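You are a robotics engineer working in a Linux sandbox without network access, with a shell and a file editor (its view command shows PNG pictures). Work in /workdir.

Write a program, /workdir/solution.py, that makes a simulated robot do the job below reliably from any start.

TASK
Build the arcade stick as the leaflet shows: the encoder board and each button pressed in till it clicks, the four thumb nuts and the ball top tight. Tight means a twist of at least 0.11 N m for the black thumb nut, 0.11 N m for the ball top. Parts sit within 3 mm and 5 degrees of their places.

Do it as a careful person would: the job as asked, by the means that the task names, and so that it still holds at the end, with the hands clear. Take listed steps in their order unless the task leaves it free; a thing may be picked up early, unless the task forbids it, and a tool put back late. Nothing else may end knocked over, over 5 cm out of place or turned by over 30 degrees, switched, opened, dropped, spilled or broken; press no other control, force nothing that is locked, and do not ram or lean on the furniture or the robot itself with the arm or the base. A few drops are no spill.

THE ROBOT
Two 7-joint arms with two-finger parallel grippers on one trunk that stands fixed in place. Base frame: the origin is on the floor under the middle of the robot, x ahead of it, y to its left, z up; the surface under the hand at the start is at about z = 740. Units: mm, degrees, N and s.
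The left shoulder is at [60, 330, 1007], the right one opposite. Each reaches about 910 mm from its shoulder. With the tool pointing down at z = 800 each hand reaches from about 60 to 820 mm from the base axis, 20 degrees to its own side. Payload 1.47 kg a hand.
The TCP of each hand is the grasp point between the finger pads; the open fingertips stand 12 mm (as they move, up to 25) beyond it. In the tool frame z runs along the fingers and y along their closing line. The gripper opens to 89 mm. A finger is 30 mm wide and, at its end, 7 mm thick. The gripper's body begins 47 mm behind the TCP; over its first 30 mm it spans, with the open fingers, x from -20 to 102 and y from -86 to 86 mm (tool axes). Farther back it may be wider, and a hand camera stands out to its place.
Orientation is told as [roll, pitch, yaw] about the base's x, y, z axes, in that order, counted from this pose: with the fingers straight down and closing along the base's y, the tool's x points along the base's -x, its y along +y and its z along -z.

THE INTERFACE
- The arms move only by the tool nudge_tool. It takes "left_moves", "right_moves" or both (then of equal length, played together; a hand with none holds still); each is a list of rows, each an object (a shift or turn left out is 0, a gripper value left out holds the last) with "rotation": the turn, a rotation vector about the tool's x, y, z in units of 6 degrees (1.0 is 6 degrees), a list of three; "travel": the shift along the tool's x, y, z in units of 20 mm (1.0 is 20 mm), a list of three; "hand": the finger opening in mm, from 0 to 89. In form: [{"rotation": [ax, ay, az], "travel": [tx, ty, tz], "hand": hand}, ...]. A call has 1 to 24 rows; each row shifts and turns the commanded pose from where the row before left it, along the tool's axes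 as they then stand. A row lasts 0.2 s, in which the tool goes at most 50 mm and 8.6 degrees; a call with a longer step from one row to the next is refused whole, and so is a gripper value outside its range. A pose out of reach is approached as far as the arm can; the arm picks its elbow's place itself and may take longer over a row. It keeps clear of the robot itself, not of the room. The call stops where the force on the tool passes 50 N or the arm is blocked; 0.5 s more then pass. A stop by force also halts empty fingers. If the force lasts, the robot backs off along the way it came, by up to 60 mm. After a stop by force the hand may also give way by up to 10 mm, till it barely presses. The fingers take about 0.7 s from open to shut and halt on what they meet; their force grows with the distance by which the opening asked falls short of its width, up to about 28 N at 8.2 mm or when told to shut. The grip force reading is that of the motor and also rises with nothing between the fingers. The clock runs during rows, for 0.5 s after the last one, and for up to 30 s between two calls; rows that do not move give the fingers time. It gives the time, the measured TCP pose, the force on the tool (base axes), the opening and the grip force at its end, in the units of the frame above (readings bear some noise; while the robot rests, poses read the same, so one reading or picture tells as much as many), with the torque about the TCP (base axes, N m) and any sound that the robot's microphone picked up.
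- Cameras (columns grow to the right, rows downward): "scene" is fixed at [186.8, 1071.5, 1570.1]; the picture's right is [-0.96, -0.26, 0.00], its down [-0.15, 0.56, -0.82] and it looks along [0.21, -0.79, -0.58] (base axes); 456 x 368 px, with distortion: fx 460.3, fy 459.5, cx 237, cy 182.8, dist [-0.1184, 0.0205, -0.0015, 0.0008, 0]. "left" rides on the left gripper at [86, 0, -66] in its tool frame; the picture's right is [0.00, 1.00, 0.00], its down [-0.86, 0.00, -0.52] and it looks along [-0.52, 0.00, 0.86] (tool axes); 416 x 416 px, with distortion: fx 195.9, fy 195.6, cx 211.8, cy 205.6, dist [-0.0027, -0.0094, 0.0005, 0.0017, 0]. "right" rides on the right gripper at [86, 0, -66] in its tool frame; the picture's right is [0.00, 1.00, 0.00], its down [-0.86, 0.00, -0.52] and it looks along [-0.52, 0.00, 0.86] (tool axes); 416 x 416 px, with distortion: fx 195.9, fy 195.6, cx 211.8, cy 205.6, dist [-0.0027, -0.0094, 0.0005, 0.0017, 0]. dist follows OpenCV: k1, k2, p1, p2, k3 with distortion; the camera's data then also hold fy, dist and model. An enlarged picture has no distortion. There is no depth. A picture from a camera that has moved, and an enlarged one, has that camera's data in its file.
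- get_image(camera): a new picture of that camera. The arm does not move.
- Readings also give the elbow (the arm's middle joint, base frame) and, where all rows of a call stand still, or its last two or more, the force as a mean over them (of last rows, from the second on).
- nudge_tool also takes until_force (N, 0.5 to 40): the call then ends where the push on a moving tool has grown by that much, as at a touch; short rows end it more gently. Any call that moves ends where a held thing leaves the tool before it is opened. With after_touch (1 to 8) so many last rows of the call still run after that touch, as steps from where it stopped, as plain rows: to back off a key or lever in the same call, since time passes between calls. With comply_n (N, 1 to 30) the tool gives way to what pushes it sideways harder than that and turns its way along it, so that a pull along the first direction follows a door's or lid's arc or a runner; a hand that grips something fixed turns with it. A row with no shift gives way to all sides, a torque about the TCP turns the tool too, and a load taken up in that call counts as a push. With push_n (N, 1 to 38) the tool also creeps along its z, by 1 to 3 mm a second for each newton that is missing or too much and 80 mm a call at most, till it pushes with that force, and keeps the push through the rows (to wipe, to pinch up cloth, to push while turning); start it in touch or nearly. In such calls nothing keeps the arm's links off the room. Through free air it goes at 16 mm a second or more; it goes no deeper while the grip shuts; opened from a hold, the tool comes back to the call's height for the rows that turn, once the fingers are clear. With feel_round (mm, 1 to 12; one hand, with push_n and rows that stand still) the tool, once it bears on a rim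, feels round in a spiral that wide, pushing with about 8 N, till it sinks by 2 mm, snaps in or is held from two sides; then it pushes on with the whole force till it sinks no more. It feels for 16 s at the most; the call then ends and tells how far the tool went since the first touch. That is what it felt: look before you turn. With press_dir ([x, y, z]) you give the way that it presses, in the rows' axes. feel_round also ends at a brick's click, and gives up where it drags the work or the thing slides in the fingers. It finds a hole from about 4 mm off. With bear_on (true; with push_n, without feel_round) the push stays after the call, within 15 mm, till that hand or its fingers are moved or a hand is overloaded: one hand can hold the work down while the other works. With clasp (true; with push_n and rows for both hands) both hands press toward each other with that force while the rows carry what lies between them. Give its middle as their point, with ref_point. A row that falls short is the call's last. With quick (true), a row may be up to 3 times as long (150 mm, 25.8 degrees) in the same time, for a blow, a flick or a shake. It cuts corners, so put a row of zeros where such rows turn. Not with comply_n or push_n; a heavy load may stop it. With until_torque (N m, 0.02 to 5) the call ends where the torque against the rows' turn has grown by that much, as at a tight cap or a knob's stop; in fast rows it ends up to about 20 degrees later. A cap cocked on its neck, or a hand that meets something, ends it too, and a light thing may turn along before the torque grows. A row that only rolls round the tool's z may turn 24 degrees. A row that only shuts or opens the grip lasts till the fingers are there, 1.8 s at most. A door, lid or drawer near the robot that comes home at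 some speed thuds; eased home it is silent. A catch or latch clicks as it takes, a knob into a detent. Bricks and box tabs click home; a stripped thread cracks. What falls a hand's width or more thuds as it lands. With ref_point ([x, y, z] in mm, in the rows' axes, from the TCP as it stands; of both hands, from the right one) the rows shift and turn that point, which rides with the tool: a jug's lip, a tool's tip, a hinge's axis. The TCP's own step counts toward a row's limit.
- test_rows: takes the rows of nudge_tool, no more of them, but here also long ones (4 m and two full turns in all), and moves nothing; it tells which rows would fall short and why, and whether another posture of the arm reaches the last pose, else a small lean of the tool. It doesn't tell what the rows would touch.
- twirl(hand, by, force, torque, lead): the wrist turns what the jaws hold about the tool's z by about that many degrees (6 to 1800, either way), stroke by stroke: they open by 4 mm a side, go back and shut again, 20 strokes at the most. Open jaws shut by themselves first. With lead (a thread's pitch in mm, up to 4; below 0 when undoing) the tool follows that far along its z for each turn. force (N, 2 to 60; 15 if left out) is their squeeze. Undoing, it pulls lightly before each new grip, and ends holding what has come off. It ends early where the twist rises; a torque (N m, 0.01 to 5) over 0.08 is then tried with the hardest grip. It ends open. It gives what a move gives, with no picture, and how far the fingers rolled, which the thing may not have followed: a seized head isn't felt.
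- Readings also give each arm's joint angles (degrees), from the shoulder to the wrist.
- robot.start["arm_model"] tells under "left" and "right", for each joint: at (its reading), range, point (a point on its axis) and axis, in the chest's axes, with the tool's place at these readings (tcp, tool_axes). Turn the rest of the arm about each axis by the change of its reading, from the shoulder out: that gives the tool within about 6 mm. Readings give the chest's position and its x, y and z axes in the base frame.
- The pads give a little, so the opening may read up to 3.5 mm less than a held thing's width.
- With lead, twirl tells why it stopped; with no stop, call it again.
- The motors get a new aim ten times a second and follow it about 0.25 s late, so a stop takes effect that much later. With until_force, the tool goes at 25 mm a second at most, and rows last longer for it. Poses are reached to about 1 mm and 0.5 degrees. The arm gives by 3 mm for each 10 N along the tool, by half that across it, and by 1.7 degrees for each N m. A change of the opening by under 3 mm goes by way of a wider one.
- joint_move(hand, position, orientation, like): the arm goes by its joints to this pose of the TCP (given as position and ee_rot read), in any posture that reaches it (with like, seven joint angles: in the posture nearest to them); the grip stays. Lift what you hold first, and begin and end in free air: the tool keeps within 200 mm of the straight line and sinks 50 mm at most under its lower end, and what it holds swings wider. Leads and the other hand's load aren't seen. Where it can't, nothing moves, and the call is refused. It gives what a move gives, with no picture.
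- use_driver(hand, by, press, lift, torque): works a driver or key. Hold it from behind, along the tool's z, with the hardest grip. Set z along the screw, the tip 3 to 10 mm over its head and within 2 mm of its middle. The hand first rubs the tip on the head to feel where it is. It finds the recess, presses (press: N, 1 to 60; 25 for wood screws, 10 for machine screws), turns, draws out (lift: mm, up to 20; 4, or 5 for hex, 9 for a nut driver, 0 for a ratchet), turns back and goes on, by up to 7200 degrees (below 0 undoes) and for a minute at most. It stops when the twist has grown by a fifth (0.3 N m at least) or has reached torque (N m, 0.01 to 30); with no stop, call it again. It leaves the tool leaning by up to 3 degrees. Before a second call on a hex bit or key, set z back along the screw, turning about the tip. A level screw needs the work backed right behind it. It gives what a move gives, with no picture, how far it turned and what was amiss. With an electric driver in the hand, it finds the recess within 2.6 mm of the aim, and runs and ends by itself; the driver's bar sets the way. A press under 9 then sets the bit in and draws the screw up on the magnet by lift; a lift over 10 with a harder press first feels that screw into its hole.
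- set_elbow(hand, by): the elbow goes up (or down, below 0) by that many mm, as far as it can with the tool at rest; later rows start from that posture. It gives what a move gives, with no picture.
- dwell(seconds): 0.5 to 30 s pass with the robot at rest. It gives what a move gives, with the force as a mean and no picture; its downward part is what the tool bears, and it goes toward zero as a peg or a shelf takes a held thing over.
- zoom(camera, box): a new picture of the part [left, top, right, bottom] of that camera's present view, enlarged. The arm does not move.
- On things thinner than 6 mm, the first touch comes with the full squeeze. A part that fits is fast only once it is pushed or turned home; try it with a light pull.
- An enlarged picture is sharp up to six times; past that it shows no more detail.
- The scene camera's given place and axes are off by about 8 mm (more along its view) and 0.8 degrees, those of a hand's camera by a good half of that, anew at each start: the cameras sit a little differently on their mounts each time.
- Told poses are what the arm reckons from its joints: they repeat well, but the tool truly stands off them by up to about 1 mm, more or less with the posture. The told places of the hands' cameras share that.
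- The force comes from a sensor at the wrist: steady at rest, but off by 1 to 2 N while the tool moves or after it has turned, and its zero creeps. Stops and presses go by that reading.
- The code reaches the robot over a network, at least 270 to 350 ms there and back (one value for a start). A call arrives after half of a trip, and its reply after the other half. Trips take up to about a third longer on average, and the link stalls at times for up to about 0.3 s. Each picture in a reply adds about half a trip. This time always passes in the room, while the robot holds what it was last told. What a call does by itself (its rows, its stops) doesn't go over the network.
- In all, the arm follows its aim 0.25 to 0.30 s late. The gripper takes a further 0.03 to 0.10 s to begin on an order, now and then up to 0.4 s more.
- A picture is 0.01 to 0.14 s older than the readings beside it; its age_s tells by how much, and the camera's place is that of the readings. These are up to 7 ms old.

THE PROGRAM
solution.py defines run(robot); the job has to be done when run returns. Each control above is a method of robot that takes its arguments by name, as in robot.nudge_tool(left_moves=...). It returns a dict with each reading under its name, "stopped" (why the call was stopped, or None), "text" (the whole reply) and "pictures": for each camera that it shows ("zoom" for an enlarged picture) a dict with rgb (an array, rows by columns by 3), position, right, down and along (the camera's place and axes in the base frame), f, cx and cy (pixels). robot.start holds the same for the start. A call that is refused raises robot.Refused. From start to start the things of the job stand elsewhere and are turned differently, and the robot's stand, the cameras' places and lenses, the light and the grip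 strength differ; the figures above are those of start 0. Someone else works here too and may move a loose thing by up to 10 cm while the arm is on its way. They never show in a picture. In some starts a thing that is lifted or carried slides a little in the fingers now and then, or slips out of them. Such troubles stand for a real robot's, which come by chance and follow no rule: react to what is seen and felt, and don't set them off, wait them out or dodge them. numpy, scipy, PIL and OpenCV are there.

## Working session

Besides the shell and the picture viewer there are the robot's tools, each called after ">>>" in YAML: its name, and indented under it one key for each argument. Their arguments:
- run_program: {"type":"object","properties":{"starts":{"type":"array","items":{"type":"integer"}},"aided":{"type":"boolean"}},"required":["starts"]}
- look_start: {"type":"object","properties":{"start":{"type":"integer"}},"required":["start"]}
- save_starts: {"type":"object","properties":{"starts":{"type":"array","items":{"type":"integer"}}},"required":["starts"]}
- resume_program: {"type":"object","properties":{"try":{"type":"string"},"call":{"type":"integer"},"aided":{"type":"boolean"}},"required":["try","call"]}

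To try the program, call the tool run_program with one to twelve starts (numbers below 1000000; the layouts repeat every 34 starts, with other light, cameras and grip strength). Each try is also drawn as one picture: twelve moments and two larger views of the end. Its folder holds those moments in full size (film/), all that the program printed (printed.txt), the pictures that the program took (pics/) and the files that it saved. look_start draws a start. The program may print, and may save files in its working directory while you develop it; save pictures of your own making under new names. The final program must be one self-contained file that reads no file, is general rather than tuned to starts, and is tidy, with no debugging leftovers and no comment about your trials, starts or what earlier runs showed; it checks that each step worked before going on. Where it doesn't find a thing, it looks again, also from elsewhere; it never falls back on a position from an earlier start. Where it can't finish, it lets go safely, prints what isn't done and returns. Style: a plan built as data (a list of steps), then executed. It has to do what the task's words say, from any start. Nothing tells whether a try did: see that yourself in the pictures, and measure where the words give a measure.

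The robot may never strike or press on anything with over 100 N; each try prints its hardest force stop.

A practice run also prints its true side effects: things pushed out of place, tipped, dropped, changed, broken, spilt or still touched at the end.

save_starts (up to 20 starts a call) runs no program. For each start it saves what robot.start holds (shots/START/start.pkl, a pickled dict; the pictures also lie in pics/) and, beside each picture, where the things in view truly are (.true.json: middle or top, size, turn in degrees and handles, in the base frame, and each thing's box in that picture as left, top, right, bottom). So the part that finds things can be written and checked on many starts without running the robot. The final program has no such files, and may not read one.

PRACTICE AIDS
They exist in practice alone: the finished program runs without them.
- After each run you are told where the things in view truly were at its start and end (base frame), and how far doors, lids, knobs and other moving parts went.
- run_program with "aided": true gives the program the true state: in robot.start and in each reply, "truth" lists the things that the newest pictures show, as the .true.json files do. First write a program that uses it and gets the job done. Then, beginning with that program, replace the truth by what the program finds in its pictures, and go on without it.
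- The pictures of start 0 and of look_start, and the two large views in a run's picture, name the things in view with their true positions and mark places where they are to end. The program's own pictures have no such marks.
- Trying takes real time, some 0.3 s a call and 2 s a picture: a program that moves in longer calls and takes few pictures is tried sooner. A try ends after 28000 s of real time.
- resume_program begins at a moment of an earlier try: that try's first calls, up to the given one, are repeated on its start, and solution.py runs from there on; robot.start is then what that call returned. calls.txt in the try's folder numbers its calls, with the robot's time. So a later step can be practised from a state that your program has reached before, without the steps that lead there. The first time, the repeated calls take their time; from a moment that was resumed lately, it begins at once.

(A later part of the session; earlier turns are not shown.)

>>> run_program:
  starts: [17,4,6,8,9,16,20,22,29]
  aided: true

```text
start 17: the program ran to its end; ended at 149 s after 55 calls; force stops 0; side effects: none; picture: runs/022_start17/film.png
truly, at the start (base frame, mm): lever unit middle [614.0, -261.0, 786.0], turned 6.0 degrees; button panel middle [408.0, 395.0, 774.0], turned 0.0 degrees; shaft sleeve middle [335.0, -195.0, 767.0], turned -65.0 degrees; dust washer middle [286.0, -5.0, 764.0], turned -90.0 degrees; encoder board middle [520.0, -111.0, 759.0], turned 96.0 degrees; black thumb nut middle [201.0, 11.0, 747.0], turned -13.0 degrees; black thumb nut middle [451.0, -102.0, 758.0], turned 83.0 degrees; black thumb nut middle [271.0, 297.0, 758.0], turned 52.0 degrees; black thumb nut middle [406.0, 269.0, 758.0], turned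 157.0 degrees; large button middle [416.0, -260.0, 764.0], turned -115.0 degrees; large button middle [538.0, -286.0, 764.0], turned -139.0 degrees; large button middle [329.0, -296.0, 764.0], turned 108.0 degrees; large button middle [334.0, -85.0, 764.0], turned -31.0 degrees; large button middle [269.0, -223.0, 764.0], turned 88.0 degrees; large button middle [551.0, -23.0, 764.0], turned -13.0 degrees; large button middle [249.0, -106.0, 764.0], turned -177.0 degrees
truly, at the end (base frame, mm): lever unit middle [614.0, -261.0, 786.0], turned 6.0 degrees; button panel middle [408.0, 395.0, 774.0], turned 0.0 degrees; shaft sleeve middle [335.0, -195.0, 767.0], turned -65.0 degrees; dust washer middle [286.0, -5.0, 764.0], turned -90.0 degrees; encoder board middle [520.0, -111.0, 759.0], turned 96.0 degrees; black thumb nut middle [201.0, 11.0, 747.0], turned -13.0 degrees; black thumb nut middle [451.0, -102.0, 758.0], turned 83.0 degrees; black thumb nut middle [271.0, 297.0, 758.0], turned 52.0 degrees; black thumb nut middle [406.0, 269.0, 758.0], turned 157.0 degrees; large button middle [416.0, -260.0, 764.0], turned -115.0 degrees; large button middle [538.0, -286.0, 764.0], turned -139.0 degrees; large button middle [329.0, -296.0, 764.0], turned 108.0 degrees; large button middle [334.0, -85.0, 764.0], turned -31.0 degrees; large button middle [269.0, -223.0, 764.0], turned 88.0 degrees; large button middle [551.0, -23.0, 764.0], turned -13.0 degrees; large button middle [249.0, -106.0, 764.0], turned -177.0 degrees
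CRASH thing = min((recognise([top], kinds, foot, reach=16) for foot in [guess.foot] + feet * (guess.score < SURE)), key=doubt)
                                                                                    ~~~~~^~~~~~~~~~~~~~~~~~~~~~
TypeError: can't multiply sequence by non-int of type 'numpy.bool'

start 4: the program ran to its end; ended at 152 s after 55 calls; force stops 0; side effects: none; picture: runs/022_start4/film.png
truly, at the start (base frame, mm): lever unit middle [413.0, -256.0, 797.0], turned 19.0 degrees; button panel middle [408.0, 395.0, 774.0], turned 0.0 degrees; shaft sleeve middle [417.0, -195.0, 767.0], turned 4.0 degrees; dust washer middle [286.0, -5.0, 764.0], turned -90.0 degrees; encoder board middle [597.0, -188.0, 754.0], turned -16.0 degrees; black thumb nut middle [402.0, 290.0, 758.0], turned 94.0 degrees; black thumb nut middle [334.0, 284.0, 758.0], turned 93.0 degrees; black thumb nut middle [560.0, -44.0, 758.0], turned 57.0 degrees; black thumb nut middle [239.0, 200.0, 758.0], turned -4.0 degrees; large button middle [240.0, -73.0, 764.0], turned 170.0 degrees; large button middle [340.0, -219.0, 764.0], turned -29.0 degrees; large button middle [252.0, -137.0, 764.0], turned -133.0 degrees; large button middle [491.0, -324.0, 753.0], turned 21.0 degrees; large button middle [495.0, -231.0, 764.0], turned 123.0 degrees; large button middle [272.0, 91.0, 764.0], turned 53.0 degrees; large button middle [270.0, -196.0, 764.0], turned -112.0 degrees
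truly, at the end (base frame, mm): lever unit middle [413.0, -256.0, 797.0], turned 19.0 degrees; button panel middle [408.0, 395.0, 774.0], turned 0.0 degrees; shaft sleeve middle [417.0, -195.0, 767.0], turned 4.0 degrees; dust washer middle [286.0, -5.0, 764.0], turned -90.0 degrees; encoder board middle [597.0, -188.0, 754.0], turned -16.0 degrees; black thumb nut middle [402.0, 290.0, 758.0], turned 94.0 degrees; black thumb nut middle [334.0, 284.0, 758.0], turned 93.0 degrees; black thumb nut middle [560.0, -44.0, 758.0], turned 57.0 degrees; black thumb nut middle [239.0, 200.0, 758.0], turned -4.0 degrees; large button middle [240.0, -73.0, 764.0], turned 170.0 degrees; large button middle [340.0, -219.0, 764.0], turned -29.0 degrees; large button middle [252.0, -137.0, 764.0], turned -133.0 degrees; large button middle [491.0, -324.0, 753.0], turned 21.0 degrees; large button middle [495.0, -231.0, 764.0], turned 123.0 degrees; large button middle [272.0, 91.0, 764.0], turned 53.0 degrees; large button middle [270.0, -196.0, 764.0], turned -112.0 degrees
CRASH thing = min((recognise([top], kinds, foot, reach=16) for foot in [guess.foot] + feet * (guess.score < SURE)), key=doubt)
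                                                                                    ~~~~~^~~~~~~~~~~~~~~~~~~~~~
TypeError: can't multiply sequence by non-int of type 'numpy.bool'

start 6: the program ran to its end; ended at 151 s after 55 calls; force stops 0; side effects: none; picture: runs/022_start6/film.png
truly, at the start (base frame, mm): lever unit middle [533.0, -100.0, 797.0], turned -90.0 degrees; button panel middle [408.0, 395.0, 774.0], turned 0.0 degrees; shaft sleeve middle [494.0, -148.0, 767.0], turned -46.0 degrees; dust washer middle [286.0, -5.0, 764.0], turned -90.0 degrees; encoder board middle [570.0, -208.0, 758.0], turned -63.0 degrees; black thumb nut middle [477.0, 292.0, 758.0], turned -112.0 degrees; black thumb nut middle [228.0, 200.0, 747.0], turned -124.0 degrees; black thumb nut middle [227.0, 318.0, 747.0], turned -56.0 degrees; black thumb nut middle [247.0, 266.0, 758.0], turned -15.0 degrees; large button middle [471.0, -199.0, 764.0], turned 119.0 degrees; large button middle [381.0, -337.0, 753.0], turned -166.0 degrees; large button middle [273.0, -138.0, 764.0], turned -142.0 degrees; large button middle [481.0, -334.0, 753.0], turned -46.0 degrees; large button middle [264.0, -292.0, 764.0], turned 147.0 degrees; large button middle [448.0, -83.0, 764.0], turned 146.0 degrees; large button middle [371.0, -72.0, 764.0], turned -97.0 degrees
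truly, at the end (base frame, mm): lever unit middle [533.0, -100.0, 797.0], turned -90.0 degrees; button panel middle [408.0, 395.0, 774.0], turned 0.0 degrees; shaft sleeve middle [494.0, -148.0, 767.0], turned -46.0 degrees; dust washer middle [286.0, -5.0, 764.0], turned -90.0 degrees; encoder board middle [570.0, -208.0, 758.0], turned -64.0 degrees; black thumb nut middle [477.0, 292.0, 758.0], turned -112.0 degrees; black thumb nut middle [228.0, 200.0, 747.0], turned -124.0 degrees; black thumb nut middle [227.0, 318.0, 747.0], turned -56.0 degrees; black thumb nut middle [247.0, 266.0, 758.0], turned -15.0 degrees; large button middle [471.0, -199.0, 764.0], turned 119.0 degrees; large button middle [381.0, -337.0, 753.0], turned -166.0 degrees; large button middle [273.0, -138.0, 764.0], turned -142.0 degrees; large button middle [481.0, -334.0, 753.0], turned -46.0 degrees; large button middle [264.0, -292.0, 764.0], turned 147.0 degrees; large button middle [448.0, -83.0, 764.0], turned 146.0 degrees; large button middle [371.0, -72.0, 764.0], turned -97.0 degrees
CRASH thing = min((recognise([top], kinds, foot, reach=16) for foot in [guess.foot] + feet * (guess.score < SURE)), key=doubt)
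                                                                                    ~~~~~^~~~~~~~~~~~~~~~~~~~~~
TypeError: can't multiply sequence by non-int of type 'numpy.bool'

start 8: the program ran to its end; ended at 150 s after 56 calls; force stops 0; side effects: none; picture: runs/022_start8/film.png
truly, at the start (base frame, mm): lever unit middle [580.0, -126.0, 797.0], turned -65.0 degrees; button panel middle [458.0, 345.0, 774.0], turned 0.0 degrees; shaft sleeve middle [518.0, -149.0, 767.0], turned 40.0 degrees; dust washer middle [336.0, -55.0, 764.0], turned -90.0 degrees; encoder board middle [563.0, -204.0, 759.0], turned -5.0 degrees; black thumb nut middle [375.0, 87.0, 758.0], turned -122.0 degrees; black thumb nut middle [303.0, 297.0, 758.0], turned 49.0 degrees; black thumb nut middle [492.0, -109.0, 758.0], turned -120.0 degrees; black thumb nut middle [421.0, -138.0, 758.0], turned -9.0 degrees; large button middle [443.0, -231.0, 764.0], turned -139.0 degrees; large button middle [309.0, -154.0, 764.0], turned -50.0 degrees; large button middle [290.0, 16.0, 764.0], turned -147.0 degrees; large button middle [426.0, -377.0, 753.0], turned 21.0 degrees; large button middle [686.0, -189.0, 753.0], turned 26.0 degrees; large button middle [602.0, 10.0, 764.0], turned 69.0 degrees; large button middle [644.0, -256.0, 753.0], turned 75.0 degrees
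truly, at the end (base frame, mm): lever unit middle [580.0, -126.0, 797.0], turned -65.0 degrees; button panel middle [458.0, 345.0, 774.0], turned 0.0 degrees; shaft sleeve middle [518.0, -149.0, 767.0], turned 40.0 degrees; dust washer middle [336.0, -55.0, 764.0], turned -90.0 degrees; encoder board middle [563.0, -204.0, 759.0], turned -5.0 degrees; black thumb nut middle [375.0, 87.0, 758.0], turned -122.0 degrees; black thumb nut middle [303.0, 297.0, 758.0], turned 49.0 degrees; black thumb nut middle [492.0, -109.0, 758.0], turned -120.0 degrees; black thumb nut middle [421.0, -138.0, 758.0], turned -9.0 degrees; large button middle [443.0, -231.0, 764.0], turned -139.0 degrees; large button middle [309.0, -154.0, 764.0], turned -50.0 degrees; large button middle [290.0, 16.0, 764.0], turned -147.0 degrees; large button middle [426.0, -377.0, 753.0], turned 21.0 degrees; large button middle [686.0, -189.0, 753.0], turned 26.0 degrees; large button middle [602.0, 10.0, 764.0], turned 69.0 degrees; large button middle [644.0, -256.0, 753.0], turned 75.0 degrees
CRASH thing = min((recognise([top], kinds, foot, reach=16) for foot in [guess.foot] + feet * (guess.score < SURE)), key=doubt)
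                                                                                    ~~~~~^~~~~~~~~~~~~~~~~~~~~~
TypeError: can't multiply sequence by non-int of type 'numpy.bool'

start 9: the program ran to its end; ended at 144 s after 56 calls; force stops 0; side effects: none; picture: runs/022_start9/film.png
truly, at the start (base frame, mm): lever unit middle [323.0, -138.0, 797.0], turned -174.0 degrees; button panel middle [408.0, 345.0, 774.0], turned 0.0 degrees; shaft sleeve middle [308.0, -259.0, 767.0], turned -172.0 degrees; dust washer middle [286.0, -55.0, 764.0], turned -90.0 degrees; encoder board middle [559.0, -124.0, 759.0], turned 90.0 degrees; black thumb nut middle [296.0, 120.0, 758.0], turned 129.0 degrees; black thumb nut middle [384.0, -122.0, 758.0], turned 133.0 degrees; black thumb nut middle [220.0, 152.0, 747.0], turned -9.0 degrees; black thumb nut middle [565.0, 46.0, 758.0], turned -76.0 degrees; large button middle [254.0, -250.0, 764.0], turned 91.0 degrees; large button middle [303.0, -204.0, 764.0], turned 175.0 degrees; large button middle [359.0, -385.0, 753.0], turned -124.0 degrees; large button middle [256.0, -137.0, 764.0], turned -45.0 degrees; large button middle [401.0, -233.0, 764.0], turned -127.0 degrees; large button middle [290.0, -386.0, 755.0], turned -162.0 degrees; large button middle [402.0, -176.0, 764.0], turned 67.0 degrees
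truly, at the end (base frame, mm): lever unit middle [323.0, -138.0, 797.0], turned -174.0 degrees; button panel middle [408.0, 345.0, 774.0], turned 0.0 degrees; shaft sleeve middle [308.0, -259.0, 767.0], turned -172.0 degrees; dust washer middle [286.0, -55.0, 764.0], turned -90.0 degrees; encoder board middle [559.0, -124.0, 759.0], turned 90.0 degrees; black thumb nut middle [296.0, 120.0, 758.0], turned 129.0 degrees; black thumb nut middle [384.0, -122.0, 758.0], turned 133.0 degrees; black thumb nut middle [220.0, 152.0, 747.0], turned -9.0 degrees; black thumb nut middle [565.0, 46.0, 758.0], turned -76.0 degrees; large button middle [254.0, -250.0, 764.0], turned 91.0 degrees; large button middle [303.0, -204.0, 764.0], turned 175.0 degrees; large button middle [359.0, -385.0, 753.0], turned -124.0 degrees; large button middle [256.0, -137.0, 764.0], turned -45.0 degrees; large button middle [401.0, -233.0, 764.0], turned -127.0 degrees; large button middle [290.0, -386.0, 755.0], turned -162.0 degrees; large button middle [402.0, -176.0, 764.0], turned 67.0 degrees
CRASH thing = min((recognise([top], kinds, foot, reach=16) for foot in [guess.foot] + feet * (guess.score < SURE)), key=doubt)
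                                                                                    ~~~~~^~~~~~~~~~~~~~~~~~~~~~
TypeError: can't multiply sequence by non-int of type 'numpy.bool'

start 16: the program ran to its end; ended at 146 s after 56 calls; force stops 0; side effects: none; picture: runs/022_start16/film.png
truly, at the start (base frame, mm): lever unit middle [331.0, -253.0, 797.0], turned -169.0 degrees; button panel middle [408.0, 345.0, 774.0], turned 0.0 degrees; shaft sleeve middle [244.0, -155.0, 767.0], turned 91.0 degrees; dust washer middle [286.0, -55.0, 764.0], turned -90.0 degrees; encoder board middle [538.0, -339.0, 756.0], turned -144.0 degrees; black thumb nut middle [559.0, 110.0, 758.0], turned 165.0 degrees; black thumb nut middle [223.0, -125.0, 747.0], turned 122.0 degrees; black thumb nut middle [240.0, 68.0, 758.0], turned 58.0 degrees; black thumb nut middle [558.0, 204.0, 758.0], turned 176.0 degrees; large button middle [363.0, -176.0, 764.0], turned 101.0 degrees; large button middle [299.0, 29.0, 764.0], turned 5.0 degrees; large button middle [559.0, -153.0, 764.0], turned -103.0 degrees; large button middle [432.0, -298.0, 764.0], turned -22.0 degrees; large button middle [612.0, -257.0, 753.0], turned 166.0 degrees; large button middle [470.0, -133.0, 764.0], turned -179.0 degrees; large button middle [363.0, -374.0, 753.0], turned -173.0 degrees
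truly, at the end (base frame, mm): lever unit middle [331.0, -253.0, 797.0], turned -169.0 degrees; button panel middle [408.0, 345.0, 774.0], turned 0.0 degrees; shaft sleeve middle [244.0, -155.0, 767.0], turned 91.0 degrees; dust washer middle [286.0, -55.0, 764.0], turned -90.0 degrees; encoder board middle [538.0, -339.0, 756.0], turned -144.0 degrees; black thumb nut middle [559.0, 110.0, 758.0], turned 165.0 degrees; black thumb nut middle [223.0, -125.0, 747.0], turned 122.0 degrees; black thumb nut middle [240.0, 68.0, 758.0], turned 58.0 degrees; black thumb nut middle [558.0, 204.0, 758.0], turned 176.0 degrees; large button middle [363.0, -176.0, 764.0], turned 100.0 degrees; large button middle [299.0, 29.0, 764.0], turned 5.0 degrees; large button middle [559.0, -153.0, 764.0], turned -103.0 degrees; large button middle [432.0, -298.0, 764.0], turned -22.0 degrees; large button middle [612.0, -257.0, 753.0], turned 166.0 degrees; large button middle [470.0, -133.0, 764.0], turned -179.0 degrees; large button middle [363.0, -374.0, 753.0], turned -173.0 degrees
CRASH thing = min((recognise([top], kinds, foot, reach=16) for foot in [guess.foot] + feet * (guess.score < SURE)), key=doubt)
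                                                                                    ~~~~~^~~~~~~~~~~~~~~~~~~~~~
TypeError: can't multiply sequence by non-int of type 'numpy.bool'

start 20: the program ran to its end; ended at 148 s after 56 calls; force stops 0; side effects: none; picture: runs/022_start20/film.png
truly, at the start (base frame, mm): lever unit middle [533.0, -150.0, 797.0], turned -90.0 degrees; button panel middle [408.0, 345.0, 774.0], turned 0.0 degrees; shaft sleeve middle [271.0, -220.0, 767.0], turned 157.0 degrees; dust washer middle [286.0, -55.0, 764.0], turned -90.0 degrees; encoder board middle [621.0, -263.0, 751.0], turned -5.0 degrees; black thumb nut middle [269.0, 327.0, 758.0], turned 82.0 degrees; black thumb nut middle [560.0, 105.0, 758.0], turned -26.0 degrees; black thumb nut middle [206.0, -119.0, 747.0], turned 173.0 degrees; black thumb nut middle [545.0, 241.0, 758.0], turned -175.0 degrees; large button middle [259.0, 37.0, 764.0], turned 164.0 degrees; large button middle [447.0, -113.0, 764.0], turned 116.0 degrees; large button middle [568.0, -80.0, 764.0], turned -94.0 degrees; large button middle [360.0, -343.0, 764.0], turned 126.0 degrees; large button middle [483.0, -303.0, 764.0], turned -96.0 degrees; large button middle [470.0, -200.0, 764.0], turned -10.0 degrees; large button middle [324.0, -217.0, 764.0], turned -137.0 degrees
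truly, at the end (base frame, mm): lever unit middle [533.0, -150.0, 797.0], turned -90.0 degrees; button panel middle [408.0, 345.0, 774.0], turned 0.0 degrees; shaft sleeve middle [271.0, -220.0, 767.0], turned 157.0 degrees; dust washer middle [286.0, -55.0, 764.0], turned -90.0 degrees; encoder board middle [621.0, -263.0, 751.0], turned -5.0 degrees; black thumb nut middle [269.0, 327.0, 758.0], turned 82.0 degrees; black thumb nut middle [560.0, 105.0, 758.0], turned -26.0 degrees; black thumb nut middle [206.0, -119.0, 747.0], turned 173.0 degrees; black thumb nut middle [545.0, 241.0, 758.0], turned -175.0 degrees; large button middle [259.0, 37.0, 764.0], turned 164.0 degrees; large button middle [447.0, -113.0, 764.0], turned 116.0 degrees; large button middle [568.0, -80.0, 764.0], turned -94.0 degrees; large button middle [360.0, -343.0, 764.0], turned 126.0 degrees; large button middle [483.0, -303.0, 764.0], turned -96.0 degrees; large button middle [470.0, -200.0, 764.0], turned -10.0 degrees; large button middle [324.0, -217.0, 764.0], turned -137.0 degrees
CRASH thing = min((recognise([top], kinds, foot, reach=16) for foot in [guess.foot] + feet * (guess.score < SURE)), key=doubt)
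                                                                                    ~~~~~^~~~~~~~~~~~~~~~~~~~~~
TypeError: can't multiply sequence by non-int of type 'numpy.bool'

start 22: the program ran to its end; ended at 151 s after 55 calls; force stops 0; side effects: none; picture: runs/022_start22/film.png
truly, at the start (base frame, mm): lever unit middle [533.0, -100.0, 797.0], turned -90.0 degrees; button panel middle [408.0, 395.0, 774.0], turned 0.0 degrees; shaft sleeve middle [256.0, 272.0, 767.0], turned 168.0 degrees; dust washer middle [286.0, -5.0, 764.0], turned -90.0 degrees; encoder board middle [412.0, -299.0, 755.0], turned -122.0 degrees; black thumb nut middle [549.0, 188.0, 758.0], turned -108.0 degrees; black thumb nut middle [459.0, 269.0, 758.0], turned -176.0 degrees; black thumb nut middle [268.0, 397.0, 758.0], turned 130.0 degrees; black thumb nut middle [330.0, -140.0, 758.0], turned 170.0 degrees; large button middle [380.0, -78.0, 764.0], turned -80.0 degrees; large button middle [456.0, -164.0, 764.0], turned -45.0 degrees; large button middle [572.0, -299.0, 764.0], turned 175.0 degrees; large button middle [610.0, -175.0, 753.0], turned 148.0 degrees; large button middle [250.0, -176.0, 764.0], turned -169.0 degrees; large button middle [281.0, -62.0, 764.0], turned 31.0 degrees; large button middle [286.0, -243.0, 764.0], turned -125.0 degrees
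truly, at the end (base frame, mm): lever unit middle [533.0, -100.0, 797.0], turned -90.0 degrees; button panel middle [408.0, 395.0, 774.0], turned 0.0 degrees; shaft sleeve middle [256.0, 272.0, 767.0], turned 168.0 degrees; dust washer middle [286.0, -5.0, 764.0], turned -90.0 degrees; encoder board middle [412.0, -299.0, 755.0], turned -122.0 degrees; black thumb nut middle [549.0, 188.0, 758.0], turned -108.0 degrees; black thumb nut middle [459.0, 269.0, 758.0], turned -176.0 degrees; black thumb nut middle [268.0, 397.0, 758.0], turned 130.0 degrees; black thumb nut middle [330.0, -140.0, 758.0], turned 170.0 degrees; large button middle [380.0, -78.0, 764.0], turned -80.0 degrees; large button middle [456.0, -164.0, 764.0], turned -45.0 degrees; large button middle [572.0, -299.0, 764.0], turned 175.0 degrees; large button middle [610.0, -175.0, 753.0], turned 148.0 degrees; large button middle [250.0, -176.0, 764.0], turned -169.0 degrees; large button middle [281.0, -62.0, 764.0], turned 31.0 degrees; large button middle [286.0, -243.0, 764.0], turned -125.0 degrees
CRASH thing = min((recognise([top], kinds, foot, reach=16) for foot in [guess.foot] + feet * (guess.score < SURE)), key=doubt)
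                                                                                    ~~~~~^~~~~~~~~~~~~~~~~~~~~~
TypeError: can't multiply sequence by non-int of type 'numpy.bool'

start 29: the program ran to its end; ended at 146 s after 55 calls; force stops 0; side effects: none; picture: runs/022_start29/film.png
truly, at the start (base frame, mm): lever unit middle [553.0, -83.0, 797.0], turned 18.0 degrees; button panel middle [408.0, 395.0, 774.0], turned 0.0 degrees; shaft sleeve middle [346.0, -148.0, 767.0], turned -171.0 degrees; dust washer middle [286.0, -5.0, 764.0], turned -90.0 degrees; encoder board middle [542.0, -208.0, 765.0], turned -139.0 degrees; black thumb nut middle [295.0, 198.0, 758.0], turned 117.0 degrees; black thumb nut middle [205.0, 231.0, 747.0], turned 9.0 degrees; black thumb nut middle [551.0, 248.0, 758.0], turned 167.0 degrees; black thumb nut middle [390.0, 279.0, 758.0], turned 66.0 degrees; large button middle [447.0, -209.0, 764.0], turned -178.0 degrees; large button middle [390.0, -212.0, 764.0], turned -75.0 degrees; large button middle [392.0, -352.0, 753.0], turned 169.0 degrees; large button middle [304.0, -321.0, 753.0], turned 159.0 degrees; large button middle [251.0, -182.0, 764.0], turned -68.0 degrees; large button middle [557.0, -1.0, 764.0], turned -9.0 degrees; large button middle [539.0, -334.0, 753.0], turned 140.0 degrees
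truly, at the end (base frame, mm): lever unit middle [553.0, -83.0, 797.0], turned 18.0 degrees; button panel middle [408.0, 395.0, 774.0], turned 0.0 degrees; shaft sleeve middle [346.0, -148.0, 767.0], turned -171.0 degrees; dust washer middle [286.0, -5.0, 764.0], turned -90.0 degrees; encoder board middle [542.0, -208.0, 765.0], turned -139.0 degrees; black thumb nut middle [295.0, 198.0, 758.0], turned 117.0 degrees; black thumb nut middle [205.0, 231.0, 747.0], turned 9.0 degrees; black thumb nut middle [551.0, 248.0, 758.0], turned 167.0 degrees; black thumb nut middle [390.0, 279.0, 758.0], turned 66.0 degrees; large button middle [447.0, -209.0, 764.0], turned -178.0 degrees; large button middle [390.0, -212.0, 764.0], turned -75.0 degrees; large button middle [392.0, -352.0, 753.0], turned 169.0 degrees; large button middle [304.0, -321.0, 753.0], turned 159.0 degrees; large button middle [251.0, -182.0, 764.0], turned -68.0 degrees; large button middle [557.0, -1.0, 764.0], turned -9.0 degrees; large button middle [539.0, -334.0, 753.0], turned 140.0 degrees
CRASH thing = min((recognise([top], kinds, foot, reach=16) for foot in [guess.foot] + feet * (guess.score < SURE)), key=doubt)
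                                                                                    ~~~~~^~~~~~~~~~~~~~~~~~~~~~
TypeError: can't multiply sequence by non-int of type 'numpy.bool'
```

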